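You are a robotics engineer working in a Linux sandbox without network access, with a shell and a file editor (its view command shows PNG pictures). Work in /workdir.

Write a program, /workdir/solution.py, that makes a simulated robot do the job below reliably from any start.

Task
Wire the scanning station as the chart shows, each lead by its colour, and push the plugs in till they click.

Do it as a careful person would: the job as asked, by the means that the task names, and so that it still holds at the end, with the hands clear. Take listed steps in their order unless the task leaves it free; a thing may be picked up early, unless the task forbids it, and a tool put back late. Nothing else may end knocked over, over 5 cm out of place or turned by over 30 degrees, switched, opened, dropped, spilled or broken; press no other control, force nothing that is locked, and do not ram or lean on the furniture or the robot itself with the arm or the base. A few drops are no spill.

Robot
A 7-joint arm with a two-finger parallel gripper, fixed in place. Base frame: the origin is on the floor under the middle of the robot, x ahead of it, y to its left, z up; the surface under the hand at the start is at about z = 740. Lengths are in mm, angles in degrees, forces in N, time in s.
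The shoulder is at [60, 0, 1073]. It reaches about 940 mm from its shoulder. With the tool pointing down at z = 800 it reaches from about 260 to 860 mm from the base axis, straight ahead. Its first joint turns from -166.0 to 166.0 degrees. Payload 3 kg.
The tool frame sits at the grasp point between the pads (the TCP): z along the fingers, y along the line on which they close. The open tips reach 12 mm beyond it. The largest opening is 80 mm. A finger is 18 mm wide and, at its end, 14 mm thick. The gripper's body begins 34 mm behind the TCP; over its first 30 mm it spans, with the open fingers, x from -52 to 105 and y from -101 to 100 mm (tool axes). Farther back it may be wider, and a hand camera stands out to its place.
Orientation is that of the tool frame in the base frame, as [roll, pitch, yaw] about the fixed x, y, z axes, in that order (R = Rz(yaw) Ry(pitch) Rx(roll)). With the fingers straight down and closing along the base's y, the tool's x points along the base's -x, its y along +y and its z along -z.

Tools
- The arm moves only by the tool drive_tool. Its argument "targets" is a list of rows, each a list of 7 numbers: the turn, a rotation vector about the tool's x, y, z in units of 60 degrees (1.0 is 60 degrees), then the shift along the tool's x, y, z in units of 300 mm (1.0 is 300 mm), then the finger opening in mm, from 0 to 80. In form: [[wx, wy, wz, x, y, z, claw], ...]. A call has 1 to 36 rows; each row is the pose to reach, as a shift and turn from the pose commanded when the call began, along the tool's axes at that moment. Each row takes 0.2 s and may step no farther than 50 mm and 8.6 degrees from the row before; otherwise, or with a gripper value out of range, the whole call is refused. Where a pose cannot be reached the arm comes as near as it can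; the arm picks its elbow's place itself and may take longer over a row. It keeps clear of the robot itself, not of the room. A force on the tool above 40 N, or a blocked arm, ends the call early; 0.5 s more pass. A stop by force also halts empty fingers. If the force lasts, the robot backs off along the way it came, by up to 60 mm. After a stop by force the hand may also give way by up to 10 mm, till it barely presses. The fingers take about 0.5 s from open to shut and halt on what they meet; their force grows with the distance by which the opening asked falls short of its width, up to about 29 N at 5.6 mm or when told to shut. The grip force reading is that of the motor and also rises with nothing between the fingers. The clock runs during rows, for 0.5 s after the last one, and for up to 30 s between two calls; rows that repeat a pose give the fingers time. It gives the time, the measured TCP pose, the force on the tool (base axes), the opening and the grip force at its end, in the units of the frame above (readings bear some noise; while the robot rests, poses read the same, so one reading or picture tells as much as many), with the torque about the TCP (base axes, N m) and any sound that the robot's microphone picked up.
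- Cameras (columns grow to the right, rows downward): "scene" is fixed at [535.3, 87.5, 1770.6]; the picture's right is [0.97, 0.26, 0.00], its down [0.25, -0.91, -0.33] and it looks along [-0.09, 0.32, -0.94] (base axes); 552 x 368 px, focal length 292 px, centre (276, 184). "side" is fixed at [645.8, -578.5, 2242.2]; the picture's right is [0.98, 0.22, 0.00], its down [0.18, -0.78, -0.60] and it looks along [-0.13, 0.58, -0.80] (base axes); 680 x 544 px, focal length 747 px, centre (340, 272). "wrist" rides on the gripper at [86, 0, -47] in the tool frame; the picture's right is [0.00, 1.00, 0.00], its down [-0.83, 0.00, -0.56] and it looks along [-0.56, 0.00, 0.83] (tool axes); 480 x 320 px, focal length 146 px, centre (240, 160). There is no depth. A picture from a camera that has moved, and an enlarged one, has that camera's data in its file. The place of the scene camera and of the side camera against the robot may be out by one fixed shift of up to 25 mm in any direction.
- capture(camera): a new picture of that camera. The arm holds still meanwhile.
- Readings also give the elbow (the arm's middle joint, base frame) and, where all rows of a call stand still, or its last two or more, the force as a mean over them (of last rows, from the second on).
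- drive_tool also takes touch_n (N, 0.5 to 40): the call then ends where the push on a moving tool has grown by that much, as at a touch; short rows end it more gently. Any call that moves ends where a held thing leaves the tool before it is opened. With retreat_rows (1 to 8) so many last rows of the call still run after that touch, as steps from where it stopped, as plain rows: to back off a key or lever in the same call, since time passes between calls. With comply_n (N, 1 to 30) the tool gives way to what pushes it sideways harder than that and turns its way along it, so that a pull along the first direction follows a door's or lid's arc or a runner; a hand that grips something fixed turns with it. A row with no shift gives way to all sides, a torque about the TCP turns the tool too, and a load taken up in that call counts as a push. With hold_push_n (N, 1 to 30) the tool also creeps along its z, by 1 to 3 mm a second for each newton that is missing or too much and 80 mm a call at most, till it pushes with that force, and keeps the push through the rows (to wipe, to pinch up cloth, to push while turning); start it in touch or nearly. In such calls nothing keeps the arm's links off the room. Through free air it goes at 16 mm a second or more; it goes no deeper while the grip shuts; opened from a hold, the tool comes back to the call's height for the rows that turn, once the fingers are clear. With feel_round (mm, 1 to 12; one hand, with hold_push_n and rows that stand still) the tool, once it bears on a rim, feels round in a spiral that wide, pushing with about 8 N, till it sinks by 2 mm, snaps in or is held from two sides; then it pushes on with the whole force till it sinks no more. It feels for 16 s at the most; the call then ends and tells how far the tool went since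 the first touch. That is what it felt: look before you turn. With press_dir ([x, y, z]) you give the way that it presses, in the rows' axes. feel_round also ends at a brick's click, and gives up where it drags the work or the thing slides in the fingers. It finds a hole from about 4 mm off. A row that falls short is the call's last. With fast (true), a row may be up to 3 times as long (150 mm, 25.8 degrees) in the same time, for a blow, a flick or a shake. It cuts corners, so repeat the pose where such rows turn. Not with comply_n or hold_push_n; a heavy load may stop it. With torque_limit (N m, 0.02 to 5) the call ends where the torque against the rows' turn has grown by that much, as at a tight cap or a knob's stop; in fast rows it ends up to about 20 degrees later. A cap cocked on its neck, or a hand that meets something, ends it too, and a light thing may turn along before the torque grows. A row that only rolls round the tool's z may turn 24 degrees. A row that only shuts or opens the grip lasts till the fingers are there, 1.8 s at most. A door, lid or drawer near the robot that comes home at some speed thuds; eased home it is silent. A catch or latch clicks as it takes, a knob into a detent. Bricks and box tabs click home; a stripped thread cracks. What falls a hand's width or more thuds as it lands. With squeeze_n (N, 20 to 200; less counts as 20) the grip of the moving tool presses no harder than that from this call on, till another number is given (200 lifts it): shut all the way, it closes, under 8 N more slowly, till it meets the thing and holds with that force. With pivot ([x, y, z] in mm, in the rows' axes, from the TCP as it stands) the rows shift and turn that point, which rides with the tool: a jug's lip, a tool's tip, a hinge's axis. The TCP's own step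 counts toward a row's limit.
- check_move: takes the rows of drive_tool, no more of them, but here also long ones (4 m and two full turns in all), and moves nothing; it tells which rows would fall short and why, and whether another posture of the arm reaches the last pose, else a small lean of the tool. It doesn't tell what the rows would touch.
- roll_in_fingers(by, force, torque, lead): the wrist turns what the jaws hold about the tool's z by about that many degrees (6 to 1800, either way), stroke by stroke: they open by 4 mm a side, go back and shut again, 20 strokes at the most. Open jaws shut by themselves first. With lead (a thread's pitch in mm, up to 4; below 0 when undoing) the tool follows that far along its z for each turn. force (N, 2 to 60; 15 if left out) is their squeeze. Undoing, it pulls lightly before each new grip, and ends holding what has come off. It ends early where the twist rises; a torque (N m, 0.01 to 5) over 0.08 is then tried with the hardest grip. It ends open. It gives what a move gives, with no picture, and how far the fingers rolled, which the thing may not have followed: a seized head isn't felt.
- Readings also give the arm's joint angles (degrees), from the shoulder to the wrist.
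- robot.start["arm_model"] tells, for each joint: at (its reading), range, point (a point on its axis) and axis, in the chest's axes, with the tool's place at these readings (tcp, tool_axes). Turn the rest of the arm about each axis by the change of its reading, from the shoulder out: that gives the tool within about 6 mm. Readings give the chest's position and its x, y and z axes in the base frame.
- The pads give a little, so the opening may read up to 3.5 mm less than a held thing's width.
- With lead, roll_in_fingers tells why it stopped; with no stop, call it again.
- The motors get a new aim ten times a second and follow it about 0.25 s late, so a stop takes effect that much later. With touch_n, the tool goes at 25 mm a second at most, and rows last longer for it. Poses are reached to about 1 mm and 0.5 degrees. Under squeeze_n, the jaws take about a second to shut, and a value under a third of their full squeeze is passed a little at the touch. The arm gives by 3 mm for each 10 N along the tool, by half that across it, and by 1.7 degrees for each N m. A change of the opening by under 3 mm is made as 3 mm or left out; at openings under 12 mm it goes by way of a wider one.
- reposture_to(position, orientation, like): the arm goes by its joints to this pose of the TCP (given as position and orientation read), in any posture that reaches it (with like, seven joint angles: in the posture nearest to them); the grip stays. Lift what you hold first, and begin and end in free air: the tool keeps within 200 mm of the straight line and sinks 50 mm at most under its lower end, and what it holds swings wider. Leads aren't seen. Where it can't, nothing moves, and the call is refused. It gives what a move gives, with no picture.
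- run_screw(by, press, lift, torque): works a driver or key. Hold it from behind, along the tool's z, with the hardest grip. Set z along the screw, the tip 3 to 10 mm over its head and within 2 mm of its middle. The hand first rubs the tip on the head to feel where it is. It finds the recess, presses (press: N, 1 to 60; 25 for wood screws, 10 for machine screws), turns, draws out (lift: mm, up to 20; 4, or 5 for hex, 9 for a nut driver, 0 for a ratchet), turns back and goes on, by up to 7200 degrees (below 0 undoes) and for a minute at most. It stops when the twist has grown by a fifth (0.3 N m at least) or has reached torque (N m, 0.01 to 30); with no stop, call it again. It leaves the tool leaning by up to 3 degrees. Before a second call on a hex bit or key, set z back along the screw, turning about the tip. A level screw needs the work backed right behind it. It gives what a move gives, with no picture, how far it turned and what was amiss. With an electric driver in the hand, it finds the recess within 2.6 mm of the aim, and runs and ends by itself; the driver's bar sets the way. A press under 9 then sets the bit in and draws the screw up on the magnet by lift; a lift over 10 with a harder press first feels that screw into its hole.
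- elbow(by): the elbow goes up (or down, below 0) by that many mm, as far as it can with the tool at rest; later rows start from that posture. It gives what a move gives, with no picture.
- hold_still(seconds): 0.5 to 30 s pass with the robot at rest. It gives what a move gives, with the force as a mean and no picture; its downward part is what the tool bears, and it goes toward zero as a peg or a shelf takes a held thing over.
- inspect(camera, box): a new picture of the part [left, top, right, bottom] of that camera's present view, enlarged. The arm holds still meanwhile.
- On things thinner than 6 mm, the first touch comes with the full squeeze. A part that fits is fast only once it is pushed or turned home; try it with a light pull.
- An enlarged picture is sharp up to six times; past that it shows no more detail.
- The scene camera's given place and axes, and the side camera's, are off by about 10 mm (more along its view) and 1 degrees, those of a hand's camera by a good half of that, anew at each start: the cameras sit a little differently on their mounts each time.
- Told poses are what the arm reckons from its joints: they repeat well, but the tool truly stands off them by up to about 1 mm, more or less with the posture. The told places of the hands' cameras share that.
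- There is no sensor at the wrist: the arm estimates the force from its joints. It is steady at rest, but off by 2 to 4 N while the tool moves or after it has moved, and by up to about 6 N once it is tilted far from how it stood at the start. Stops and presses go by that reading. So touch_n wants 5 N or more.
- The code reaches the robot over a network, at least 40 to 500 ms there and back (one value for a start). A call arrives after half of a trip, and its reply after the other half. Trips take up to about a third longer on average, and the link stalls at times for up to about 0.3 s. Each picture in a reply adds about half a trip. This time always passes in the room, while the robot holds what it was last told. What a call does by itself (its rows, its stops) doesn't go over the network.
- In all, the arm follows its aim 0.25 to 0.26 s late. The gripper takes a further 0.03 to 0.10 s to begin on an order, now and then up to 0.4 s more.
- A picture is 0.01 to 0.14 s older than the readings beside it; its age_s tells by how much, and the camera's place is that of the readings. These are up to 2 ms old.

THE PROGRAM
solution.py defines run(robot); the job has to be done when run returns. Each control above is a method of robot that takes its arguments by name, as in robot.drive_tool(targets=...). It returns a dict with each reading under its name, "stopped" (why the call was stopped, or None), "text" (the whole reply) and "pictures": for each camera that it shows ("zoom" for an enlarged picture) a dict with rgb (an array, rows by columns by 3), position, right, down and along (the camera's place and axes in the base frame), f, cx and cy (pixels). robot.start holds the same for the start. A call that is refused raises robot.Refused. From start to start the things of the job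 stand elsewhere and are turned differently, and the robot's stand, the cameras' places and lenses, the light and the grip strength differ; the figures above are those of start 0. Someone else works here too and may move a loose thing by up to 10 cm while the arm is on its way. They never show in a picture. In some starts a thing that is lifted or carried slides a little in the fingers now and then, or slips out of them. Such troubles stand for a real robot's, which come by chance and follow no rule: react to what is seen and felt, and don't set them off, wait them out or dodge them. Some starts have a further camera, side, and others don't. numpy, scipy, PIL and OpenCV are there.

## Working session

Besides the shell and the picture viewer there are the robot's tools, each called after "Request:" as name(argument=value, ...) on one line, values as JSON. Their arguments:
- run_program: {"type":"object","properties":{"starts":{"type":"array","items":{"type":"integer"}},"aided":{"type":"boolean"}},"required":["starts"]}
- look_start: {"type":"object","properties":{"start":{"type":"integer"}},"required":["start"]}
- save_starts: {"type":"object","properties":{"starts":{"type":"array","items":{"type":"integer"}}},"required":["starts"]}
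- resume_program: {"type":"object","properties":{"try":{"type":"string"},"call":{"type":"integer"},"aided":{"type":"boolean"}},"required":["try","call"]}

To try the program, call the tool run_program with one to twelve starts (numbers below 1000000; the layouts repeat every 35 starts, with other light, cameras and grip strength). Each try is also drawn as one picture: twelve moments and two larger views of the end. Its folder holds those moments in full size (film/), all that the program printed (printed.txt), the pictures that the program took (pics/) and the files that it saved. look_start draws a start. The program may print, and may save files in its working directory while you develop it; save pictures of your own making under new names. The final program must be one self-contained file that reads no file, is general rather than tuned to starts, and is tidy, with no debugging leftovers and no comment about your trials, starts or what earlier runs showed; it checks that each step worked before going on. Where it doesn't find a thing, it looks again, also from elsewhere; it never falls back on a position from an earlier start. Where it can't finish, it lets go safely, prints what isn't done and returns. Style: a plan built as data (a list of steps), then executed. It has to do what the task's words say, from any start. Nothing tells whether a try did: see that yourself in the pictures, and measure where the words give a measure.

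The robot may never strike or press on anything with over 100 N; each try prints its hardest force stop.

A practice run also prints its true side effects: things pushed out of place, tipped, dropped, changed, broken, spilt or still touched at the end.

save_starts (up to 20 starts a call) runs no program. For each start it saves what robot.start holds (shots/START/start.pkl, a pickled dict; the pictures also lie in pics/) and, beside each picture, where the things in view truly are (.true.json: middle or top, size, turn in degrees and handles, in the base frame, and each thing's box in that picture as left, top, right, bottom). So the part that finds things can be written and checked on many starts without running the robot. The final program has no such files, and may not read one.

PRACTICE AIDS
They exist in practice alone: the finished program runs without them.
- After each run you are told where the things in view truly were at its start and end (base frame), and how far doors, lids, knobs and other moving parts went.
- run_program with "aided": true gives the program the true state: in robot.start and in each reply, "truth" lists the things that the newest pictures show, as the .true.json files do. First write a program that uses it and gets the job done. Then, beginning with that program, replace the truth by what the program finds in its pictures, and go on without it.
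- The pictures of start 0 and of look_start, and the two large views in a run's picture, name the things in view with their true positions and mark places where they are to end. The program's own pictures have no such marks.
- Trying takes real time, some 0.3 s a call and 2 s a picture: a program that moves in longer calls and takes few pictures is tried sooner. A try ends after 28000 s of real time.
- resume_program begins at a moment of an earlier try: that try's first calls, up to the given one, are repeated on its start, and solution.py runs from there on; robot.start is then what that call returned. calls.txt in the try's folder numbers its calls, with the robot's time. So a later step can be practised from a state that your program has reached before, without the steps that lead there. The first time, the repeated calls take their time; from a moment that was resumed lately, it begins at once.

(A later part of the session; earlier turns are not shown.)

Request:
run_program(starts=[409,410,411,412,413,414,415,416,417,418,419,420])

```text
start 409: the program ran to its end; ended at 1015 s after 522 calls; force stops 0; side effects: none; picture: runs/044_start409/film.png
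truly, at the start (base frame, mm): red lead middle [307.0, 496.0, 743.0]; red plug middle [384.0, 589.0, 746.0], turned -57.0 degrees; red plug middle [423.0, 529.0, 746.0], turned -57.0 degrees; black lead middle [733.0, 88.0, 743.0]; black plug middle [765.0, 205.0, 746.0], turned -33.0 degrees; black plug middle [826.0, 165.0, 746.0], turned -33.0 degrees; green lead middle [430.0, 363.0, 743.0]; green plug middle [472.0, 478.0, 746.0], turned -36.0 degrees; green plug middle [529.0, 433.0, 746.0], turned -36.0 degrees; yellow lead middle [549.0, 282.0, 744.0]; yellow plug middle [647.0, 356.0, 747.0], turned -68.0 degrees; yellow plug middle [673.0, 290.0, 747.0], turned -69.0 degrees; blue lead middle [228.0, 615.0, 743.0]; blue plug middle [276.0, 727.0, 747.0], turned -40.0 degrees; blue plug middle [331.0, 681.0, 747.0], turned -40.0 degrees
truly, at the end (base frame, mm): red lead middle [333.0, 581.0, 759.0]; red plug middle [381.0, 692.0, 782.0], turned -45.0 degrees; red plug middle [443.0, 630.0, 782.0], turned -45.0 degrees; black lead middle [421.0, 493.0, 761.0]; black plug middle [481.0, 592.0, 782.0], turned -45.0 degrees; black plug middle [534.0, 539.0, 782.0], turned -45.0 degrees; green lead middle [379.0, 552.0, 762.0]; green plug middle [335.0, 738.0, 782.0], turned -45.0 degrees; green plug middle [571.0, 502.0, 782.0], turned -46.0 degrees; yellow lead middle [637.0, 290.0, 756.0]; yellow plug middle [609.0, 466.0, 782.0], turned -45.0 degrees; yellow plug middle [812.0, 264.0, 782.0], turned -46.0 degrees; blue lead middle [612.0, 302.0, 760.0]; blue plug middle [646.0, 430.0, 782.0], turned -45.0 degrees; blue plug middle [725.0, 350.0, 782.0], turned -45.0 degrees
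All ten plugs are home.

start 410: the program ran to its end; ended at 1149 s after 529 calls; force stops 0; side effects: none; picture: runs/044_start410/film.png
truly, at the start (base frame, mm): red lead middle [298.0, 462.0, 743.0]; red plug middle [290.0, 583.0, 746.0], turned -14.0 degrees; red plug middle [360.0, 566.0, 746.0], turned -14.0 degrees; black lead middle [558.0, 193.0, 744.0]; black plug middle [657.0, 264.0, 746.0], turned -72.0 degrees; black plug middle [678.0, 196.0, 746.0], turned -71.0 degrees; green lead middle [384.0, 305.0, 744.0]; green plug middle [422.0, 423.0, 746.0], turned -34.0 degrees; green plug middle [482.0, 378.0, 746.0], turned -36.0 degrees; yellow lead middle [489.0, 217.0, 744.0]; yellow plug middle [522.0, 337.0, 748.0], turned -32.0 degrees; yellow plug middle [583.0, 295.0, 748.0], turned -31.0 degrees; blue lead middle [176.0, 560.0, 743.0]; blue plug middle [187.0, 681.0, 747.0], turned -22.0 degrees; blue plug middle [253.0, 654.0, 747.0], turned -22.0 degrees
truly, at the end (base frame, mm): red lead middle [268.0, 576.0, 759.0]; red plug middle [310.0, 692.0, 782.0], turned -45.0 degrees; red plug middle [372.0, 630.0, 782.0], turned -45.0 degrees; black lead middle [351.0, 492.0, 761.0]; black plug middle [411.0, 592.0, 782.0], turned -45.0 degrees; black plug middle [463.0, 538.0, 783.0], turned -45.0 degrees; green lead middle [309.0, 552.0, 762.0]; green plug middle [264.0, 738.0, 782.0], turned -45.0 degrees; green plug middle [500.0, 502.0, 782.0], turned -45.0 degrees; yellow lead middle [569.0, 287.0, 756.0]; yellow plug middle [538.0, 466.0, 782.0], turned -45.0 degrees; yellow plug middle [741.0, 263.0, 782.0], turned -45.0 degrees; blue lead middle [542.0, 302.0, 760.0]; blue plug middle [575.0, 430.0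, 782.0], turned -45.0 degrees; blue plug middle [654.0, 350.0, 782.0], turned -45.0 degrees
All ten plugs are home.

start 411: the program ran to its end; ended at 983 s after 425 calls; force stops 0; side effects: none; picture: runs/044_start411/film.png
truly, at the start (base frame, mm): red lead middle [190.0, 430.0, 742.0]; red plug middle [251.0, 533.0, 746.0], turned -48.0 degrees; red plug middle [299.0, 479.0, 746.0], turned -48.0 degrees; black lead middle [581.0, 72.0, 742.0]; black plug middle [608.0, 189.0, 746.0], turned -30.0 degrees; black plug middle [671.0, 153.0, 746.0], turned -30.0 degrees; green lead middle [364.0, 365.0, 744.0]; green plug middle [449.0, 456.0, 746.0], turned -58.0 degrees; green plug middle [483.0, 392.0, 746.0], turned -62.0 degrees; yellow lead middle [446.0, 228.0, 743.0]; yellow plug middle [519.0, 328.0, 747.0], turned -57.0 degrees; yellow plug middle [560.0, 268.0, 747.0], turned -56.0 degrees; blue lead middle [92.0, 715.0, 743.0]; blue plug middle [193.0, 784.0, 747.0], turned -73.0 degrees; blue plug middle [214.0, 715.0, 747.0], turned -73.0 degrees
truly, at the end (base frame, mm): red lead middle [261.0, 582.0, 759.0]; red plug middle [310.0, 692.0, 782.0], turned -45.0 degrees; red plug middle [372.0, 630.0, 782.0], turned -45.0 degrees; black lead middle [351.0, 492.0, 761.0]; black plug middle [410.0, 592.0, 782.0], turned -45.0 degrees; black plug middle [463.0, 538.0, 783.0], turned -45.0 degrees; green lead middle [309.0, 551.0, 762.0]; green plug middle [264.0, 738.0, 782.0], turned -45.0 degrees; green plug middle [500.0, 502.0, 782.0], turned -45.0 degrees; yellow lead middle [566.0, 290.0, 756.0]; yellow plug middle [538.0, 466.0, 782.0], turned -45.0 degrees; yellow plug middle [741.0, 263.0, 782.0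], turned -46.0 degrees; blue lead middle [542.0, 301.0, 760.0]; blue plug middle [575.0, 430.0, 782.0], turned -45.0 degrees; blue plug middle [654.0, 350.0, 782.0], turned -45.0 degrees
All ten plugs are home.

start 412: the program ran to its end; ended at 861 s after 448 calls; force stops 0; side effects: none; picture: runs/044_start412/film.png
truly, at the start (base frame, mm): red lead middle [346.0, 365.0, 743.0]; red plug middle [427.0, 454.0, 746.0], turned -60.0 degrees; red plug middle [463.0, 392.0, 746.0], turned -60.0 degrees; black lead middle [668.0, 3.0, 743.0]; black plug middle [719.0, 112.0, 746.0], turned -42.0 degrees; black plug middle [772.0, 64.0, 746.0], turned -42.0 degrees; green lead middle [442.0, 256.0, 743.0]; green plug middle [548.0, 316.0, 746.0], turned -78.0 degrees; green plug middle [563.0, 246.0, 746.0], turned -78.0 degrees; yellow lead middle [511.0, 94.0, 743.0]; yellow plug middle [585.0, 193.0, 747.0], turned -54.0 degrees; yellow plug middle [628.0, 135.0, 747.0], turned -54.0 degrees; blue lead middle [216.0, 429.0, 743.0]; blue plug middle [253.0, 545.0, 747.0], turned -35.0 degrees; blue plug middle [312.0, 504.0, 747.0], turned -35.0 degrees
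truly, at the end (base frame, mm): red lead middle [338.0, 435.0, 759.0]; red plug middle [381.0, 550.0, 782.0], turned -45.0 degrees; red plug middle [443.0, 488.0, 782.0], turned -45.0 degrees; black lead middle [421.0, 351.0, 761.0]; black plug middle [481.0, 450.0, 782.0], turned -45.0 degrees; black plug middle [534.0, 397.0, 783.0], turned -46.0 degrees; green lead middle [380.0, 409.0, 762.0]; green plug middle [335.0, 596.0, 782.0], turned -44.0 degrees; green plug middle [571.0, 360.0, 782.0], turned -45.0 degrees; yellow lead middle [638.0, 148.0, 756.0]; yellow plug middle [609.0, 325.0, 782.0], turned -45.0 degrees; yellow plug middle [812.0, 122.0, 782.0], turned -45.0 degrees; blue lead middle [613.0, 160.0, 760.0]; blue plug middle [646.0, 288.0, 782.0], turned -45.0 degrees; blue plug middle [725.0, 209.0, 782.0], turned -45.0 degrees
Trying again: the yellow plug sits badly in the fingers.
All ten plugs are home.

start 413: the program ran to its end; ended at 1035 s after 572 calls; force stops 0; side effects: none; picture: runs/044_start413/film.png
truly, at the start (base frame, mm): red lead middle [248.0, 535.0, 744.0]; red plug middle [308.0, 641.0, 746.0], turned -45.0 degrees; red plug middle [355.0, 585.0, 746.0], turned -46.0 degrees; black lead middle [620.0, 160.0, 743.0]; black plug middle [721.0, 227.0, 746.0], turned -74.0 degrees; black plug middle [741.0, 158.0, 746.0], turned -74.0 degrees; green lead middle [320.0, 464.0, 745.0]; green plug middle [440.0, 524.0, 746.0], turned -74.0 degrees; green plug middle [428.0, 457.0, 746.0], turned -74.0 degrees; yellow lead middle [535.0, 244.0, 744.0]; yellow plug middle [613.0, 340.0, 747.0], turned -54.0 degrees; yellow plug middle [654.0, 282.0, 747.0], turned -59.0 degrees; blue lead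 middle [215.0, 541.0, 743.0]; blue plug middle [267.0, 652.0, 747.0], turned -43.0 degrees; blue plug middle [320.0, 603.0, 747.0], turned -43.0 degrees
truly, at the end (base frame, mm): red lead middle [263.0, 580.0, 760.0]; red plug middle [310.0, 692.0, 782.0], turned -45.0 degrees; red plug middle [372.0, 630.0, 783.0], turned -45.0 degrees; black lead middle [351.0, 492.0, 762.0]; black plug middle [411.0, 592.0, 782.0], turned -45.0 degrees; black plug middle [463.0, 538.0, 783.0], turned -45.0 degrees; green lead middle [309.0, 552.0, 763.0]; green plug middle [264.0, 738.0, 782.0], turned -45.0 degrees; green plug middle [500.0, 502.0, 782.0], turned -45.0 degrees; yellow lead middle [567.0, 290.0, 756.0]; yellow plug middle [538.0, 466.0, 782.0], turned -45.0 degrees; yellow plug middle [741.0, 263.0, 782.0], turned -46.0 degrees; blue lead middle [542.0, 302.0, 760.0]; blue plug middle [575.0, 429.0, 782.0], turned -45.0 degrees; blue plug middle [655.0, 350.0, 782.0], turned -45.0 degrees
Trying again: something kept the fingers from the red plug.
Trying again: the hand had no room to take the red plug.
All ten plugs are home.

start 414: the program ran to its end; ended at 945 s after 524 calls; force stops 0; side effects: none; picture: runs/044_start414/film.png
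truly, at the start (base frame, mm): red lead middle [296.0, 545.0, 743.0]; red plug middle [354.0, 651.0, 746.0], turned -46.0 degrees; red plug middle [404.0, 599.0, 746.0], turned -46.0 degrees; black lead middle [784.0, 133.0, 743.0]; black plug middle [769.0, 252.0, 746.0], turned -10.0 degrees; black plug middle [840.0, 240.0, 746.0], turned -10.0 degrees; green lead middle [410.0, 418.0, 744.0]; green plug middle [466.0, 526.0, 746.0], turned -45.0 degrees; green plug middle [516.0, 474.0, 746.0], turned -45.0 degrees; yellow lead middle [479.0, 318.0, 743.0]; yellow plug middle [545.0, 424.0, 748.0], turned -48.0 degrees; yellow plug middle [591.0, 367.0, 747.0], turned -49.0 degrees; blue lead middle [201.0, 651.0, 743.0]; blue plug middle [232.0, 769.0, 747.0], turned -32.0 degrees; blue plug middle [293.0, 731.0, 747.0], turned -32.0 degrees
truly, at the end (base frame, mm): red lead middle [305.0, 610.0, 759.0]; red plug middle [346.0, 727.0, 782.0], turned -45.0 degrees; red plug middle [408.0, 665.0, 782.0], turned -45.0 degrees; black lead middle [385.0, 528.0, 762.0]; black plug middle [445.0, 627.0, 782.0], turned -46.0 degrees; black plug middle [499.0, 574.0, 783.0], turned -45.0 degrees; green lead middle [344.0, 586.0, 762.0]; green plug middle [300.0, 773.0, 782.0], turned -44.0 degrees; green plug middle [535.0, 537.0, 782.0], turned -45.0 degrees; yellow lead middle [603.0, 323.0, 756.0]; yellow plug middle [574.0, 501.0, 782.0], turned -45.0 degrees; yellow plug middle [777.0, 299.0, 782.0], turned -45.0 degrees; blue lead middle [577.0, 338.0, 760.0]; blue plug middle [611.0, 465.0, 782.0], turned -45.0 degrees; blue plug middle [690.0, 386.0, 782.0], turned -45.0 degrees
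Trying again: the hand had no room to take the black plug.
All ten plugs are home.

start 415: the program ran to its end; ended at 913 s after 480 calls; force stops 0; side effects: none; picture: runs/044_start415/film.png
truly, at the start (base frame, mm): red lead middle [178.0, 550.0, 744.0]; red plug middle [267.0, 632.0, 747.0], turned -65.0 degrees; red plug middle [297.0, 566.0, 746.0], turned -65.0 degrees; black lead middle [553.0, 228.0, 744.0]; black plug middle [643.0, 308.0, 746.0], turned -67.0 degrees; black plug middle [672.0, 242.0, 746.0], turned -67.0 degrees; green lead middle [307.0, 460.0, 743.0]; green plug middle [392.0, 546.0, 746.0], turned -62.0 degrees; green plug middle [426.0, 482.0, 746.0], turned -62.0 degrees; yellow lead middle [430.0, 288.0, 743.0]; yellow plug middle [467.0, 409.0, 747.0], turned -33.0 degrees; yellow plug middle [532.0, 358.0, 747.0], turned -38.0 degrees; blue lead middle [142.0, 624.0, 744.0]; blue plug middle [161.0, 745.0, 747.0], turned -26.0 degrees; blue plug middle [225.0, 713.0, 747.0], turned -25.0 degrees
truly, at the end (base frame, mm): red lead middle [230.0, 613.0, 760.0]; red plug middle [274.0, 727.0, 782.0], turned -45.0 degrees; red plug middle [337.0, 665.0, 782.0], turned -45.0 degrees; black lead middle [315.0, 528.0, 761.0]; black plug middle [375.0, 627.0, 782.0], turned -45.0 degrees; black plug middle [428.0, 574.0, 782.0], turned -45.0 degrees; green lead middle [274.0, 585.0, 763.0]; green plug middle [229.0, 773.0, 782.0], turned -44.0 degrees; green plug middle [465.0, 537.0, 782.0], turned -46.0 degrees; yellow lead middle [532.0, 324.0, 756.0]; yellow plug middle [503.0, 502.0, 782.0], turned -45.0 degrees; yellow plug middle [706.0, 299.0, 782.0], turned -45.0 degrees; blue lead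 middle [506.0, 337.0, 760.0]; blue plug middle [540.0, 465.0, 782.0], turned -45.0 degrees; blue plug middle [619.0, 386.0, 782.0], turned -45.0 degrees
All ten plugs are home.

start 416: the program ran to its end; ended at 977 s after 427 calls; force stops 0; side effects: none; picture: runs/044_start416/film.png
truly, at the start (base frame, mm): red lead middle [300.0, 463.0, 744.0]; red plug middle [352.0, 579.0, 746.0], turned -36.0 degrees; red plug middle [393.0, 526.0, 746.0], turned -36.0 degrees; black lead middle [630.0, 132.0, 743.0]; black plug middle [724.0, 207.0, 746.0], turned -68.0 degrees; black plug middle [750.0, 140.0, 746.0], turned -68.0 degrees; green lead middle [429.0, 390.0, 743.0]; green plug middle [490.0, 495.0, 746.0], turned -47.0 degrees; green plug middle [539.0, 442.0, 746.0], turned -47.0 degrees; yellow lead middle [591.0, 262.0, 743.0]; yellow plug middle [595.0, 385.0, 747.0], turned -19.0 degrees; yellow plug middle [663.0, 362.0, 747.0], turned -19.0 degrees; blue lead middle [230.0, 520.0, 743.0]; blue plug middle [229.0, 644.0, 747.0], turned -15.0 degrees; blue plug middle [297.0, 620.0, 747.0], turned -14.0 degrees
truly, at the end (base frame, mm): red lead middle [333.0, 581.0, 759.0]; red plug middle [381.0, 692.0, 782.0], turned -45.0 degrees; red plug middle [443.0, 630.0, 782.0], turned -45.0 degrees; black lead middle [421.0, 492.0, 761.0]; black plug middle [481.0, 592.0, 782.0], turned -45.0 degrees; black plug middle [534.0, 539.0, 782.0], turned -45.0 degrees; green lead middle [380.0, 551.0, 763.0]; green plug middle [335.0, 738.0, 782.0], turned -45.0 degrees; green plug middle [571.0, 502.0, 782.0], turned -46.0 degrees; yellow lead middle [637.0, 290.0, 756.0]; yellow plug middle [609.0, 466.0, 782.0],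 turned -45.0 degrees; yellow plug middle [812.0, 263.0, 782.0], turned -45.0 degrees; blue lead middle [613.0, 301.0, 760.0]; blue plug middle [646.0, 429.0, 782.0], turned -45.0 degrees; blue plug middle [725.0, 350.0, 782.0], turned -45.0 degrees
All ten plugs are home.

start 417: the program ran to its end; ended at 832 s after 428 calls; force stops 0; side effects: none; picture: runs/044_start417/film.png
truly, at the start (base frame, mm): red lead middle [294.0, 369.0, 740.0]; red plug middle [336.0, 482.0, 746.0], turned -38.0 degrees; red plug middle [393.0, 438.0, 746.0], turned -38.0 degrees; black lead middle [672.0, 195.0, 745.0]; black plug middle [733.0, 297.0, 746.0], turned -44.0 degrees; black plug middle [771.0, 257.0, 746.0], turned -42.0 degrees; green lead middle [392.0, 338.0, 743.0]; green plug middle [475.0, 450.0, 746.0], turned -52.0 degrees; green plug middle [519.0, 393.0, 746.0], turned -52.0 degrees; yellow lead middle [572.0, 221.0, 743.0]; yellow plug middle [572.0, 344.0, 747.0], turned -17.0 degrees; yellow plug middle [641.0, 323.0, 747.0], turned -16.0 degrees; blue lead middle [169.0, 633.0, 743.0]; blue plug middle [274.0, 695.0, 747.0], turned -77.0 degrees; blue plug middle [290.0, 625.0, 747.0], turned -77.0 degrees
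truly, at the end (base frame, mm): red lead middle [329.0, 584.0, 760.0]; red plug middle [381.0, 692.0, 782.0], turned -45.0 degrees; red plug middle [443.0, 630.0, 782.0], turned -45.0 degrees; black lead middle [421.0, 492.0, 761.0]; black plug middle [481.0, 592.0, 782.0], turned -45.0 degrees; black plug middle [534.0, 539.0, 783.0], turned -45.0 degrees; green lead middle [373.0, 541.0, 761.0]; green plug middle [335.0, 738.0, 782.0], turned -44.0 degrees; green plug middle [571.0, 502.0, 782.0], turned -46.0 degrees; yellow lead middle [638.0, 289.0, 756.0]; yellow plug middle [609.0, 466.0, 782.0], turned -45.0 degrees; yellow plug middle [812.0, 263.0, 782.0], turned -45.0 degrees; blue lead middle [612.0, 302.0, 760.0]; blue plug middle [646.0, 430.0, 782.0], turned -45.0 degrees; blue plug middle [725.0, 350.0, 782.0], turned -45.0 degrees
All ten plugs are home.

start 418: the program ran to its end; ended at 950 s after 502 calls; force stops 0; side effects: none; picture: runs/044_start418/film.png
truly, at the start (base frame, mm): red lead middle [133.0, 434.0, 742.0]; red plug middle [224.0, 513.0, 746.0], turned -66.0 degrees; red plug middle [253.0, 447.0, 746.0], turned -66.0 degrees; black lead middle [528.0, 98.0, 743.0]; black plug middle [583.0, 205.0, 746.0], turned -44.0 degrees; black plug middle [635.0, 155.0, 746.0], turned -44.0 degrees; green lead middle [314.0, 336.0, 743.0]; green plug middle [356.0, 456.0, 746.0], turned -39.0 degrees; green plug middle [406.0, 399.0, 747.0], turned -31.0 degrees; yellow lead middle [448.0, 255.0, 744.0]; yellow plug middle [524.0, 356.0, 747.0], turned -55.0 degrees; yellow plug middle [562.0, 294.0, 747.0], turned -58.0 degrees; blue lead middle [105.0, 553.0, 743.0]; blue plug middle [174.0, 654.0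, 747.0], turned -52.0 degrees; blue plug middle [219.0, 597.0, 747.0], turned -52.0 degrees
truly, at the end (base frame, mm): red lead middle [229.0, 544.0, 759.0]; red plug middle [275.0, 657.0, 782.0], turned -45.0 degrees; red plug middle [337.0, 594.0, 782.0], turned -45.0 degrees; black lead middle [315.0, 457.0, 761.0]; black plug middle [375.0, 556.0, 782.0], turned -45.0 degrees; black plug middle [428.0, 503.0, 783.0], turned -45.0 degrees; green lead middle [273.0, 516.0, 762.0]; green plug middle [229.0, 702.0, 782.0], turned -45.0 degrees; green plug middle [465.0, 466.0, 782.0], turned -45.0 degrees; yellow lead middle [531.0, 254.0, 756.0]; yellow plug middle [503.0, 431.0, 782.0], turned -45.0 degrees; yellow plug middle [706.0, 228.0, 782.0], turned -45.0 degrees; blue lead middle [507.0, 266.0, 760.0]; blue plug middle [540.0, 394.0, 782.0], turned -45.0 degrees; blue plug middle [619.0, 315.0, 782.0], turned -45.0 degrees
All ten plugs are home.

start 419: the program ran to its end; ended at 743 s after 428 calls; force stops 0; side effects: none; picture: runs/044_start419/film.png
truly, at the start (base frame, mm): red lead middle [333.0, 447.0, 743.0]; red plug middle [414.0, 536.0, 746.0], turned -59.0 degrees; red plug middle [450.0, 474.0, 746.0], turned -59.0 degrees; black lead middle [689.0, 94.0, 743.0]; black plug middle [779.0, 174.0, 746.0], turned -66.0 degrees; black plug middle [809.0, 109.0, 746.0], turned -66.0 degrees; green lead middle [419.0, 297.0, 744.0]; green plug middle [457.0, 413.0, 746.0], turned -34.0 degrees; green plug middle [516.0, 372.0, 746.0], turned -38.0 degrees; yellow lead middle [519.0, 226.0, 743.0]; yellow plug middle [623.0, 293.0, 747.0], turned -74.0 degrees; yellow plug middle [642.0, 223.0, 747.0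], turned -75.0 degrees; blue lead middle [165.0, 477.0, 742.0]; blue plug middle [234.0, 577.0, 747.0], turned -52.0 degrees; blue plug middle [279.0, 521.0, 747.0], turned -52.0 degrees
truly, at the end (base frame, mm): red lead middle [332.0, 511.0, 759.0]; red plug middle [381.0, 621.0, 782.0], turned -45.0 degrees; red plug middle [443.0, 559.0, 782.0], turned -45.0 degrees; black lead middle [421.0, 422.0, 761.0]; black plug middle [481.0, 521.0, 782.0], turned -45.0 degrees; black plug middle [534.0, 468.0, 783.0], turned -45.0 degrees; green lead middle [380.0, 480.0, 762.0]; green plug middle [335.0, 667.0, 782.0], turned -45.0 degrees; green plug middle [571.0, 431.0, 782.0], turned -46.0 degrees; yellow lead middle [638.0, 218.0, 757.0]; yellow plug middle [609.0, 395.0, 782.0], turned -44.0 degrees; yellow plug middle [812.0, 193.0, 782.0], turned -45.0 degrees; blue lead middle [612.0, 232.0, 760.0]; blue plug middle [646.0, 359.0, 782.0], turned -45.0 degrees; blue plug middle [725.0, 280.0, 782.0], turned -45.0 degrees
All ten plugs are home.

start 420: the program ran to its end; ended at 826 s after 424 calls; force stops 0; side effects: none; picture: runs/044_start420/film.png
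truly, at the start (base frame, mm): red lead middle [152.0, 448.0, 743.0]; red plug middle [224.0, 546.0, 746.0], turned -54.0 degrees; red plug middle [266.0, 488.0, 746.0], turned -54.0 degrees; black lead middle [602.0, 50.0, 743.0]; black plug middle [623.0, 169.0, 746.0], turned -28.0 degrees; black plug middle [687.0, 135.0, 746.0], turned -28.0 degrees; green lead middle [275.0, 380.0, 743.0]; green plug middle [331.0, 488.0, 746.0], turned -44.0 degrees; green plug middle [382.0, 438.0, 746.0], turned -45.0 degrees; yellow lead middle [399.0, 257.0, 743.0]; yellow plug middle [448.0, 370.0, 747.0], turned -41.0 degrees; yellow plug middle [503.0, 323.0, 747.0], turned -41.0 degrees; blue lead middle [41.0, 538.0, 742.0]; blue plug middle [131.0, 621.0, 747.0], turned -65.0 degrees; blue plug middle [162.0, 556.0, 747.0], turned -65.0 degrees
truly, at the end (base frame, mm): red lead middle [230.0, 542.0, 759.0]; red plug middle [275.0, 656.0, 782.0], turned -44.0 degrees; red plug middle [337.0, 594.0, 782.0], turned -45.0 degrees; black lead middle [315.0, 457.0, 762.0]; black plug middle [375.0, 556.0, 782.0], turned -45.0 degrees; black plug middle [428.0, 503.0, 782.0], turned -45.0 degrees; green lead middle [274.0, 516.0, 763.0]; green plug middle [229.0, 702.0, 782.0], turned -44.0 degrees; green plug middle [465.0, 466.0, 782.0], turned -46.0 degrees; yellow lead middle [532.0, 253.0, 756.0]; yellow plug middle [503.0, 431.0, 782.0], turned -45.0 degrees; yellow plug middle [706.0, 228.0, 782.0], turned -46.0 degrees; blue lead middle [506.0, 267.0, 761.0]; blue plug middle [540.0, 394.0, 783.0], turned -45.0 degrees; blue plug middle [619.0, 315.0, 782.0], turned -45.0 degrees
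All ten plugs are home.
```

```bash
cd /workdir && cmp solution.py /tmp/final_v28.py && echo same && wc -l solution.py && cat /tmp/chk.py && ls -d */ && ls tries 2>/dev/null | tail -30
```

```text
same
1276 solution.py
import numpy as np,sys
Y=np.array([269.1,180.9,127.1,52.1,334.2,0,-52,-338.8,-104,-216.1]); tip=np.array([10,10,10,10,9,9,13,13,13,13])
for l in sys.stdin:
    s,*t=l.split(); P=np.array(t,float).reshape(-1,2); x=P@[.7071,.7071]-tip/2; y=P@[-.7071,.7071]-Y
    print(s,'across %.1f'%abs(y-np.median(y)).max(),'depth %.1f'%abs(x-np.median(x)).max(),end=' | ')
pics/
runs/
shots/
src/
start0/
v/
```

```bash
cd /workdir && ls runs | tail -30; ls runs/$(ls runs | tail -1)
```

```text
042_start166
042_start188
042_start222
042_start229
042_start231
042_start240
043_start327
043_start328
043_start329
043_start330
043_start331
043_start332
043_start333
043_start334
043_start335
043_start336
043_start337
043_start338
044_start409
044_start410
044_start411
044_start412
044_start413
044_start414
044_start415
044_start416
044_start417
044_start418
044_start419
044_start420
calls.txt
film
film.png
pics
printed.txt
solution.py
```

Request:
run_program(starts=[491,492,493,494,495,496,497,498,499,500,501])

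```text
start 491: the program ran to its end; ended at 970 s after 506 calls; force stops 0; side effects: none; picture: runs/045_start491/film.png
truly, at the start (base frame, mm): red lead middle [349.0, 365.0, 743.0]; red plug middle [365.0, 485.0, 746.0], turned -25.0 degrees; red plug middle [430.0, 455.0, 746.0], turned -25.0 degrees; black lead middle [676.0, 65.0, 743.0]; black plug middle [776.0, 133.0, 746.0], turned -74.0 degrees; black plug middle [796.0, 63.0, 746.0], turned -74.0 degrees; green lead middle [516.0, 256.0, 744.0]; green plug middle [541.0, 374.0, 746.0], turned -28.0 degrees; green plug middle [605.0, 340.0, 746.0], turned -28.0 degrees; yellow lead middle [591.0, 155.0, 745.0]; yellow plug middle [662.0, 253.0, 748.0], turned -52.0 degrees; yellow plug middle [704.0, 205.0, 747.0], turned -53.0 degrees; blue lead middle [211.0, 541.0, 743.0]; blue plug middle [299.0, 625.0, 747.0], turned -63.0 degrees; blue plug middle [331.0, 561.0, 747.0], turned -63.0 degrees
truly, at the end (base frame, mm): red lead middle [373.0, 471.0, 759.0]; red plug middle [416.0, 586.0, 781.0], turned -45.0 degrees; red plug middle [478.0, 524.0, 782.0], turned -45.0 degrees; black lead middle [456.0, 387.0, 761.0]; black plug middle [517.0, 486.0, 782.0], turned -45.0 degrees; black plug middle [570.0, 432.0, 783.0], turned -45.0 degrees; green lead middle [416.0, 443.0, 762.0]; green plug middle [371.0, 631.0, 782.0], turned -43.0 degrees; green plug middle [606.0, 396.0, 782.0], turned -45.0 degrees; yellow lead middle [674.0, 182.0, 756.0]; yellow plug middle [645.0, 360.0, 782.0], turned -45.0 degrees; yellow plug middle [848.0, 157.0, 782.0], turned -45.0 degrees; blue lead middle [647.0, 197.0, 760.0]; blue plug middle [681.0, 323.0, 782.0], turned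 -45.0 degrees; blue plug middle [761.0, 244.0, 782.0], turned -45.0 degrees
All ten plugs are home.

start 492: the program ran to its end; ended at 1019 s after 480 calls; force stops 0; side effects: none; picture: runs/045_start492/film.png
truly, at the start (base frame, mm): red lead middle [197.0, 402.0, 741.0]; red plug middle [249.0, 511.0, 747.0], turned -43.0 degrees; red plug middle [300.0, 463.0, 747.0], turned -42.0 degrees; black lead middle [522.0, 266.0, 743.0]; black plug middle [592.0, 364.0, 746.0], turned -53.0 degrees; black plug middle [635.0, 306.0, 746.0], turned -53.0 degrees; green lead middle [250.0, 483.0, 743.0]; green plug middle [353.0, 548.0, 746.0], turned -75.0 degrees; green plug middle [371.0, 478.0, 746.0], turned -73.0 degrees; yellow lead middle [347.0, 407.0, 744.0]; yellow plug middle [463.0, 483.0, 747.0], turned -76.0 degrees; yellow plug middle [480.0, 413.0, 747.0], turned -76.0 degrees; blue lead middle [53.0, 748.0, 743.0]; blue plug middle [150.0, 822.0, 747.0], turned -70.0 degrees; blue plug middle [175.0, 754.0, 747.0], turned -70.0 degrees
truly, at the end (base frame, mm): red lead middle [230.0, 613.0, 759.0]; red plug middle [275.0, 727.0, 782.0], turned -45.0 degrees; red plug middle [337.0, 665.0, 782.0], turned -45.0 degrees; black lead middle [315.0, 528.0, 761.0]; black plug middle [375.0, 627.0, 782.0], turned -45.0 degrees; black plug middle [428.0, 574.0, 782.0], turned -45.0 degrees; green lead middle [275.0, 586.0, 762.0]; green plug middle [229.0, 773.0, 782.0], turned -44.0 degrees; green plug middle [465.0, 537.0, 782.0], turned -45.0 degrees; yellow lead middle [526.0, 315.0, 759.0]; yellow plug middle [503.0, 502.0, 782.0], turned -45.0 degrees; yellow plug middle [706.0, 299.0, 782.0], turned -45.0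 degrees; blue lead middle [505.0, 338.0, 761.0]; blue plug middle [540.0, 465.0, 782.0], turned -45.0 degrees; blue plug middle [619.0, 386.0, 782.0], turned -45.0 degrees
Trying again: the hand had no room to take the blue plug.
All ten plugs are home.

start 493: the program ran to its end; ended at 834 s after 446 calls; force stops 0; side effects: none; picture: runs/045_start493/film.png
truly, at the start (base frame, mm): red lead middle [284.0, 473.0, 743.0]; red plug middle [276.0, 593.0, 746.0], turned -14.0 degrees; red plug middle [346.0, 576.0, 746.0], turned -14.0 degrees; black lead middle [474.0, 175.0, 742.0]; black plug middle [578.0, 236.0, 746.0], turned -77.0 degrees; black plug middle [594.0, 166.0, 746.0], turned -77.0 degrees; green lead middle [407.0, 389.0, 743.0]; green plug middle [462.0, 498.0, 746.0], turned -44.0 degrees; green plug middle [514.0, 447.0, 746.0], turned -44.0 degrees; yellow lead middle [498.0, 247.0, 744.0]; yellow plug middle [568.0, 364.0, 747.0], turned -45.0 degrees; yellow plug middle [619.0, 313.0, 747.0], turned -45.0 degrees; blue lead middle [74.0, 505.0, 739.0]; blue plug middle [138.0, 609.0, 747.0], turned -49.0 degrees; blue plug middle [185.0, 554.0, 747.0], turned -49.0 degrees
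truly, at the end (base frame, mm): red lead middle [231.0, 612.0, 759.0]; red plug middle [275.0, 727.0, 782.0], turned -45.0 degrees; red plug middle [337.0, 665.0, 782.0], turned -45.0 degrees; black lead middle [315.0, 528.0, 761.0]; black plug middle [375.0, 627.0, 782.0], turned -45.0 degrees; black plug middle [428.0, 574.0, 783.0], turned -45.0 degrees; green lead middle [274.0, 586.0, 763.0]; green plug middle [229.0, 773.0, 782.0], turned -44.0 degrees; green plug middle [465.0, 537.0, 782.0], turned -46.0 degrees; yellow lead middle [522.0, 319.0, 759.0]; yellow plug middle [503.0, 502.0, 782.0], turned -45.0 degrees; yellow plug middle [706.0, 299.0, 782.0], turned -45.0 degrees; blue lead middle [505.0, 338.0, 761.0]; blue plug middle [540.0, 465.0, 782.0], turned -45.0 degrees; blue plug middle [619.0, 386.0, 782.0], turned -45.0 degrees
Trying again: the hand had no room to take the green plug.
All ten plugs are home.

start 494: the program ran to its end; ended at 893 s after 500 calls; force stops 0; side effects: none; picture: runs/045_start494/film.png
truly, at the start (base frame, mm): red lead middle [319.0, 475.0, 743.0]; red plug middle [387.0, 575.0, 746.0], turned -52.0 degrees; red plug middle [432.0, 518.0, 746.0], turned -52.0 degrees; black lead middle [606.0, 138.0, 743.0]; black plug middle [673.0, 239.0, 746.0], turned -51.0 degrees; black plug middle [718.0, 183.0, 746.0], turned -51.0 degrees; green lead middle [405.0, 304.0, 744.0]; green plug middle [432.0, 422.0, 746.0], turned -29.0 degrees; green plug middle [494.0, 387.0, 746.0], turned -29.0 degrees; yellow lead middle [450.0, 231.0, 743.0]; yellow plug middle [516.0, 334.0, 748.0], turned -50.0 degrees; yellow plug middle [563.0, 280.0, 747.0], turned -49.0 degrees; blue lead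 middle [167.0, 609.0, 743.0]; blue plug middle [190.0, 729.0, 747.0], turned -28.0 degrees; blue plug middle [254.0, 695.0, 747.0], turned -28.0 degrees
truly, at the end (base frame, mm): red lead middle [264.0, 580.0, 760.0]; red plug middle [310.0, 692.0, 782.0], turned -45.0 degrees; red plug middle [372.0, 630.0, 782.0], turned -45.0 degrees; black lead middle [351.0, 492.0, 762.0]; black plug middle [411.0, 592.0, 782.0], turned -45.0 degrees; black plug middle [463.0, 538.0, 783.0], turned -45.0 degrees; green lead middle [308.0, 552.0, 763.0]; green plug middle [264.0, 738.0, 782.0], turned -45.0 degrees; green plug middle [500.0, 502.0, 782.0], turned -45.0 degrees; yellow lead middle [568.0, 287.0, 756.0]; yellow plug middle [538.0, 466.0, 782.0], turned -45.0 degrees; yellow plug middle [741.0, 263.0, 782.0], turned -45.0 degrees; blue lead middle [542.0, 302.0, 760.0]; blue plug middle [575.0, 430.0, 782.0], turned -45.0 degrees; blue plug middle [654.0, 350.0, 782.0], turned -45.0 degrees
All ten plugs are home.

start 495: the program ran to its end; ended at 834 s after 472 calls; force stops 0; side effects: none; picture: runs/045_start495/film.png
truly, at the start (base frame, mm): red lead middle [345.0, 417.0, 743.0]; red plug middle [379.0, 533.0, 746.0], turned -34.0 degrees; red plug middle [438.0, 493.0, 746.0], turned -34.0 degrees; black lead middle [694.0, 101.0, 743.0]; black plug middle [789.0, 175.0, 746.0], turned -70.0 degrees; black plug middle [814.0, 107.0, 746.0], turned -70.0 degrees; green lead middle [475.0, 313.0, 743.0]; green plug middle [539.0, 417.0, 746.0], turned -49.0 degrees; green plug middle [587.0, 363.0, 746.0], turned -49.0 degrees; yellow lead middle [542.0, 272.0, 744.0]; yellow plug middle [667.0, 327.0, 747.0],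 turned -82.0 degrees; yellow plug middle [677.0, 256.0, 747.0], turned -82.0 degrees; blue lead middle [260.0, 540.0, 743.0]; blue plug middle [256.0, 662.0, 747.0], turned -15.0 degrees; blue plug middle [325.0, 643.0, 747.0], turned -15.0 degrees
truly, at the end (base frame, mm): red lead middle [372.0, 542.0, 759.0]; red plug middle [416.0, 657.0, 782.0], turned -45.0 degrees; red plug middle [478.0, 594.0, 782.0], turned -45.0 degrees; black lead middle [456.0, 458.0, 760.0]; black plug middle [517.0, 556.0, 782.0], turned -45.0 degrees; black plug middle [570.0, 503.0, 782.0], turned -45.0 degrees; green lead middle [415.0, 516.0, 762.0]; green plug middle [370.0, 702.0, 782.0], turned -45.0 degrees; green plug middle [606.0, 466.0, 782.0], turned -46.0 degrees; yellow lead middle [665.0, 247.0, 759.0]; yellow plug middle [645.0, 431.0, 782.0], turned -45.0 degrees; yellow plug middle [847.0, 228.0, 782.0], turned -46.0 degrees; blue lead middle [647.0, 266.0, 762.0]; blue plug middle [681.0, 394.0, 782.0], turned -45.0 degrees; blue plug middle [760.0, 315.0, 782.0], turned -45.0 degrees
All ten plugs are home.

start 496: the program ran to its end; ended at 797 s after 444 calls; force stops 0; side effects: none; picture: runs/045_start496/film.png
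truly, at the start (base frame, mm): red lead middle [316.0, 467.0, 743.0]; red plug middle [316.0, 588.0, 746.0], turned -17.0 degrees; red plug middle [384.0, 566.0, 746.0], turned -17.0 degrees; black lead middle [614.0, 122.0, 744.0]; black plug middle [710.0, 197.0, 747.0], turned -69.0 degrees; black plug middle [734.0, 128.0, 746.0], turned -70.0 degrees; green lead middle [428.0, 372.0, 743.0]; green plug middle [494.0, 474.0, 746.0], turned -50.0 degrees; green plug middle [540.0, 419.0, 746.0], turned -50.0 degrees; yellow lead middle [650.0, 202.0, 743.0]; yellow plug middle [672.0, 322.0, 747.0], turned -26.0 degrees; yellow plug middle [737.0, 290.0, 747.0], turned -26.0 degrees; blue lead middle [183.0, 676.0, 743.0]; blue plug middle [279.0, 751.0, 747.0], turned -69.0 degrees; blue plug middle [304.0, 684.0, 747.0], turned -69.0 degrees
truly, at the end (base frame, mm): red lead middle [333.0, 581.0, 759.0]; red plug middle [381.0, 692.0, 782.0], turned -45.0 degrees; red plug middle [443.0, 630.0, 782.0], turned -45.0 degrees; black lead middle [421.0, 493.0, 761.0]; black plug middle [481.0, 592.0, 782.0], turned -45.0 degrees; black plug middle [534.0, 539.0, 782.0], turned -45.0 degrees; green lead middle [380.0, 550.0, 762.0]; green plug middle [335.0, 737.0, 782.0], turned -43.0 degrees; green plug middle [571.0, 502.0, 782.0], turned -46.0 degrees; yellow lead middle [638.0, 289.0, 756.0]; yellow plug middle [609.0, 466.0, 782.0], turned -45.0 degrees; yellow plug middle [812.0, 263.0, 782.0], turned -45.0 degrees; blue lead middle [611.0, 303.0, 760.0]; blue plug middle [646.0, 429.0, 782.0], turned -45.0 degrees; blue plug middle [725.0, 350.0, 782.0], turned -45.0 degrees
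Trying again: the blue plug slipped out of the fingers.
All ten plugs are home.

start 497: the program ran to its end; ended at 879 s after 478 calls; force stops 0; side effects: none; picture: runs/045_start497/film.png
truly, at the start (base frame, mm): red lead middle [252.0, 495.0, 743.0]; red plug middle [265.0, 602.0, 746.0], turned -35.0 degrees; red plug middle [345.0, 589.0, 746.0], turned -28.0 degrees; black lead middle [554.0, 205.0, 743.0]; black plug middle [619.0, 306.0, 746.0], turned -50.0 degrees; black plug middle [665.0, 250.0, 746.0], turned -50.0 degrees; green lead middle [271.0, 442.0, 745.0]; green plug middle [369.0, 514.0, 747.0], turned -71.0 degrees; green plug middle [393.0, 445.0, 746.0], turned -71.0 degrees; yellow lead middle [446.0, 347.0, 743.0]; yellow plug middle [496.0, 460.0, 747.0], turned -41.0 degrees; yellow plug middle [550.0, 412.0, 747.0], turned -41.0 degrees; blue lead middle [34.0, 721.0, 743.0]; blue plug middle [137.0, 787.0, 747.0], turned -74.0 degrees; blue plug middle [156.0, 718.0, 747.0], turned -74.0 degrees
truly, at the end (base frame, mm): red lead middle [225.0, 618.0, 759.0]; red plug middle [275.0, 727.0, 782.0], turned -45.0 degrees; red plug middle [337.0, 665.0, 782.0], turned -45.0 degrees; black lead middle [315.0, 528.0, 760.0]; black plug middle [375.0, 627.0, 782.0], turned -45.0 degrees; black plug middle [428.0, 574.0, 782.0], turned -45.0 degrees; green lead middle [273.0, 586.0, 761.0]; green plug middle [229.0, 773.0, 782.0], turned -44.0 degrees; green plug middle [465.0, 537.0, 782.0], turned -45.0 degrees; yellow lead middle [531.0, 325.0, 757.0]; yellow plug middle [503.0, 502.0, 782.0], turned -45.0 degrees; yellow plug middle [706.0, 299.0, 782.0], turned -46.0 degrees; blue lead middle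 [507.0, 337.0, 760.0]; blue plug middle [540.0, 465.0, 782.0], turned -45.0 degrees; blue plug middle [619.0, 386.0, 782.0], turned -45.0 degrees
All ten plugs are home.

start 498: the program ran to its end; ended at 1013 s after 492 calls; force stops 0; side effects: none; picture: runs/045_start498/film.png
truly, at the start (base frame, mm): red lead middle [221.0, 495.0, 748.0]; red plug middle [286.0, 597.0, 746.0], turned -50.0 degrees; red plug middle [333.0, 542.0, 746.0], turned -50.0 degrees; black lead middle [546.0, 80.0, 743.0]; black plug middle [616.0, 179.0, 746.0], turned -53.0 degrees; black plug middle [659.0, 121.0, 746.0], turned -53.0 degrees; green lead middle [336.0, 344.0, 743.0]; green plug middle [439.0, 407.0, 746.0], turned -76.0 degrees; green plug middle [457.0, 337.0, 746.0], turned -76.0 degrees; yellow lead middle [426.0, 163.0, 742.0]; yellow plug middle [494.0, 266.0, 747.0], turned -50.0 degrees; yellow plug middle [540.0, 211.0, 747.0], turned -51.0 degrees; blue lead middle [137.0, 399.0, 741.0]; blue plug middle [179.0, 514.0, 747.0], turned -37.0 degrees; blue plug middle [236.0, 470.0, 747.0], turned -37.0 degrees
truly, at the end (base frame, mm): red lead middle [285.0, 499.0, 764.0]; red plug middle [310.0, 621.0, 782.0], turned -45.0 degrees; red plug middle [372.0, 559.0, 783.0], turned -45.0 degrees; black lead middle [353.0, 418.0, 761.0]; black plug middle [411.0, 521.0, 782.0], turned -45.0 degrees; black plug middle [464.0, 468.0, 782.0], turned -45.0 degrees; green lead middle [305.0, 475.0, 757.0]; green plug middle [264.0, 667.0, 782.0], turned -44.0 degrees; green plug middle [500.0, 431.0, 782.0], turned -45.0 degrees; yellow lead middle [567.0, 218.0, 756.0]; yellow plug middle [539.0, 395.0, 782.0], turned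 -45.0 degrees; yellow plug middle [741.0, 193.0, 782.0], turned -45.0 degrees; blue lead middle [541.0, 231.0, 760.0]; blue plug middle [575.0, 359.0, 782.0], turned -45.0 degrees; blue plug middle [654.0, 280.0, 782.0], turned -45.0 degrees
All ten plugs are home.

start 499: the program ran to its end; ended at 1098 s after 561 calls; force stops 0; side effects: none; picture: runs/045_start499/film.png
truly, at the start (base frame, mm): red lead middle [229.0, 479.0, 747.0]; red plug middle [315.0, 558.0, 746.0], turned 137.0 degrees; red plug middle [312.0, 429.0, 746.0], turned 53.0 degrees; black lead middle [610.0, 63.0, 744.0]; black plug middle [702.0, 137.0, 746.0], turned -72.0 degrees; black plug middle [733.0, 69.0, 746.0], turned -69.0 degrees; green lead middle [366.0, 315.0, 743.0]; green plug middle [376.0, 427.0, 746.0], turned -29.0 degrees; green plug middle [479.0, 405.0, 746.0], turned -39.0 degrees; yellow lead middle [519.0, 139.0, 744.0]; yellow plug middle [551.0, 256.0, 747.0], turned -28.0 degrees; yellow plug middle [614.0, 222.0, 747.0], turned -30.0 degrees; blue lead middle [174.0, 558.0, 743.0]; blue plug middle [228.0, 668.0, 747.0], turned -43.0 degrees; blue plug middle [280.0, 619.0, 747.0], turned -43.0 degrees
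truly, at the end (base frame, mm): red lead middle [357.0, 518.0, 769.0]; red plug middle [381.0, 621.0, 782.0], turned 135.0 degrees; red plug middle [443.0, 559.0, 782.0], turned 135.0 degrees; black lead middle [421.0, 422.0, 761.0]; black plug middle [481.0, 521.0, 782.0], turned -45.0 degrees; black plug middle [534.0, 468.0, 783.0], turned -45.0 degrees; green lead middle [375.0, 478.0, 756.0]; green plug middle [335.0, 667.0, 782.0], turned -45.0 degrees; green plug middle [570.0, 431.0, 782.0], turned -47.0 degrees; yellow lead middle [639.0, 217.0, 756.0]; yellow plug middle [609.0, 396.0, 782.0], turned -45.0 degrees; yellow plug middle [812.0, 193.0, 782.0], turned -45.0 degrees; blue lead middle [611.0, 232.0, 761.0]; blue plug middle [646.0, 359.0, 783.0], turned -45.0 degrees; blue plug middle [725.0, 280.0, 782.0], turned -45.0 degrees
All ten plugs are home.

start 500: the program ran to its end; ended at 1036 s after 554 calls; force stops 0; side effects: none; picture: runs/045_start500/film.png
truly, at the start (base frame, mm): red lead middle [317.0, 454.0, 743.0]; red plug middle [319.0, 575.0, 746.0], turned -19.0 degrees; red plug middle [388.0, 552.0, 746.0], turned -19.0 degrees; black lead middle [561.0, 74.0, 742.0]; black plug middle [636.0, 165.0, 747.0], turned -60.0 degrees; black plug middle [676.0, 111.0, 746.0], turned -55.0 degrees; green lead middle [453.0, 301.0, 743.0]; green plug middle [500.0, 413.0, 746.0], turned -40.0 degrees; green plug middle [555.0, 367.0, 746.0], turned -40.0 degrees; yellow lead middle [533.0, 163.0, 744.0]; yellow plug middle [571.0, 279.0, 747.0], turned -33.0 degrees; yellow plug middle [631.0, 240.0, 747.0], turned -34.0 degrees; blue lead middle [94.0, 522.0, 742.0]; blue plug middle [184.0, 605.0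, 747.0], turned -64.0 degrees; blue plug middle [215.0, 540.0, 747.0], turned -64.0 degrees
truly, at the end (base frame, mm): red lead middle [296.0, 547.0, 759.0]; red plug middle [346.0, 657.0, 782.0], turned -45.0 degrees; red plug middle [407.0, 594.0, 783.0], turned -45.0 degrees; black lead middle [386.0, 457.0, 761.0]; black plug middle [446.0, 556.0, 782.0], turned -45.0 degrees; black plug middle [499.0, 503.0, 783.0], turned -45.0 degrees; green lead middle [345.0, 515.0, 763.0]; green plug middle [300.0, 702.0, 782.0], turned -44.0 degrees; green plug middle [535.0, 466.0, 782.0], turned -46.0 degrees; yellow lead middle [601.0, 255.0, 756.0]; yellow plug middle [574.0, 431.0, 782.0], turned -45.0 degrees; yellow plug middle [777.0, 228.0, 782.0], turned -45.0 degrees; blue lead middle [577.0, 266.0, 760.0]; blue plug middle [611.0, 394.0, 782.0], turned -45.0 degrees; blue plug middle [690.0, 315.0, 782.0], turned -45.0 degrees
All ten plugs are home.

start 501: the program ran to its end; ended at 777 s after 420 calls; force stops 0; side effects: none; picture: runs/045_start501/film.png
truly, at the start (base frame, mm): red lead middle [134.0, 549.0, 743.0]; red plug middle [244.0, 599.0, 746.0], turned -83.0 degrees; red plug middle [253.0, 527.0, 746.0], turned -83.0 degrees; black lead middle [573.0, 96.0, 743.0]; black plug middle [624.0, 206.0, 746.0], turned -42.0 degrees; black plug middle [677.0, 157.0, 746.0], turned -42.0 degrees; green lead middle [322.0, 379.0, 743.0]; green plug middle [386.0, 475.0, 746.0], turned -40.0 degrees; green plug middle [441.0, 429.0, 746.0], turned -40.0 degrees; yellow lead middle [422.0, 192.0, 743.0]; yellow plug middle [403.0, 314.0, 747.0], turned -8.0 degrees; yellow plug middle [475.0, 304.0, 747.0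], turned -8.0 degrees; blue lead middle [26.0, 656.0, 743.0]; blue plug middle [117.0, 737.0, 747.0], turned -66.0 degrees; blue plug middle [147.0, 671.0, 747.0], turned -66.0 degrees
truly, at the end (base frame, mm): red lead middle [198.0, 575.0, 759.0]; red plug middle [239.0, 692.0, 782.0], turned -45.0 degrees; red plug middle [302.0, 630.0, 782.0], turned -45.0 degrees; black lead middle [280.0, 492.0, 761.0]; black plug middle [340.0, 592.0, 781.0], turned -45.0 degrees; black plug middle [393.0, 539.0, 783.0], turned -45.0 degrees; green lead middle [237.0, 551.0, 763.0]; green plug middle [194.0, 737.0, 782.0], turned -44.0 degrees; green plug middle [429.0, 502.0, 782.0], turned -46.0 degrees; yellow lead middle [497.0, 288.0, 756.0]; yellow plug middle [468.0, 466.0, 782.0], turned -45.0 degrees; yellow plug middle [671.0, 263.0, 782.0], turned -45.0 degrees; blue lead middle [471.0, 302.0, 760.0]; blue plug middle [505.0, 429.0, 782.0], turned -45.0 degrees; blue plug middle [584.0, 350.0, 782.0], turned -45.0 degrees
All ten plugs are home.
```

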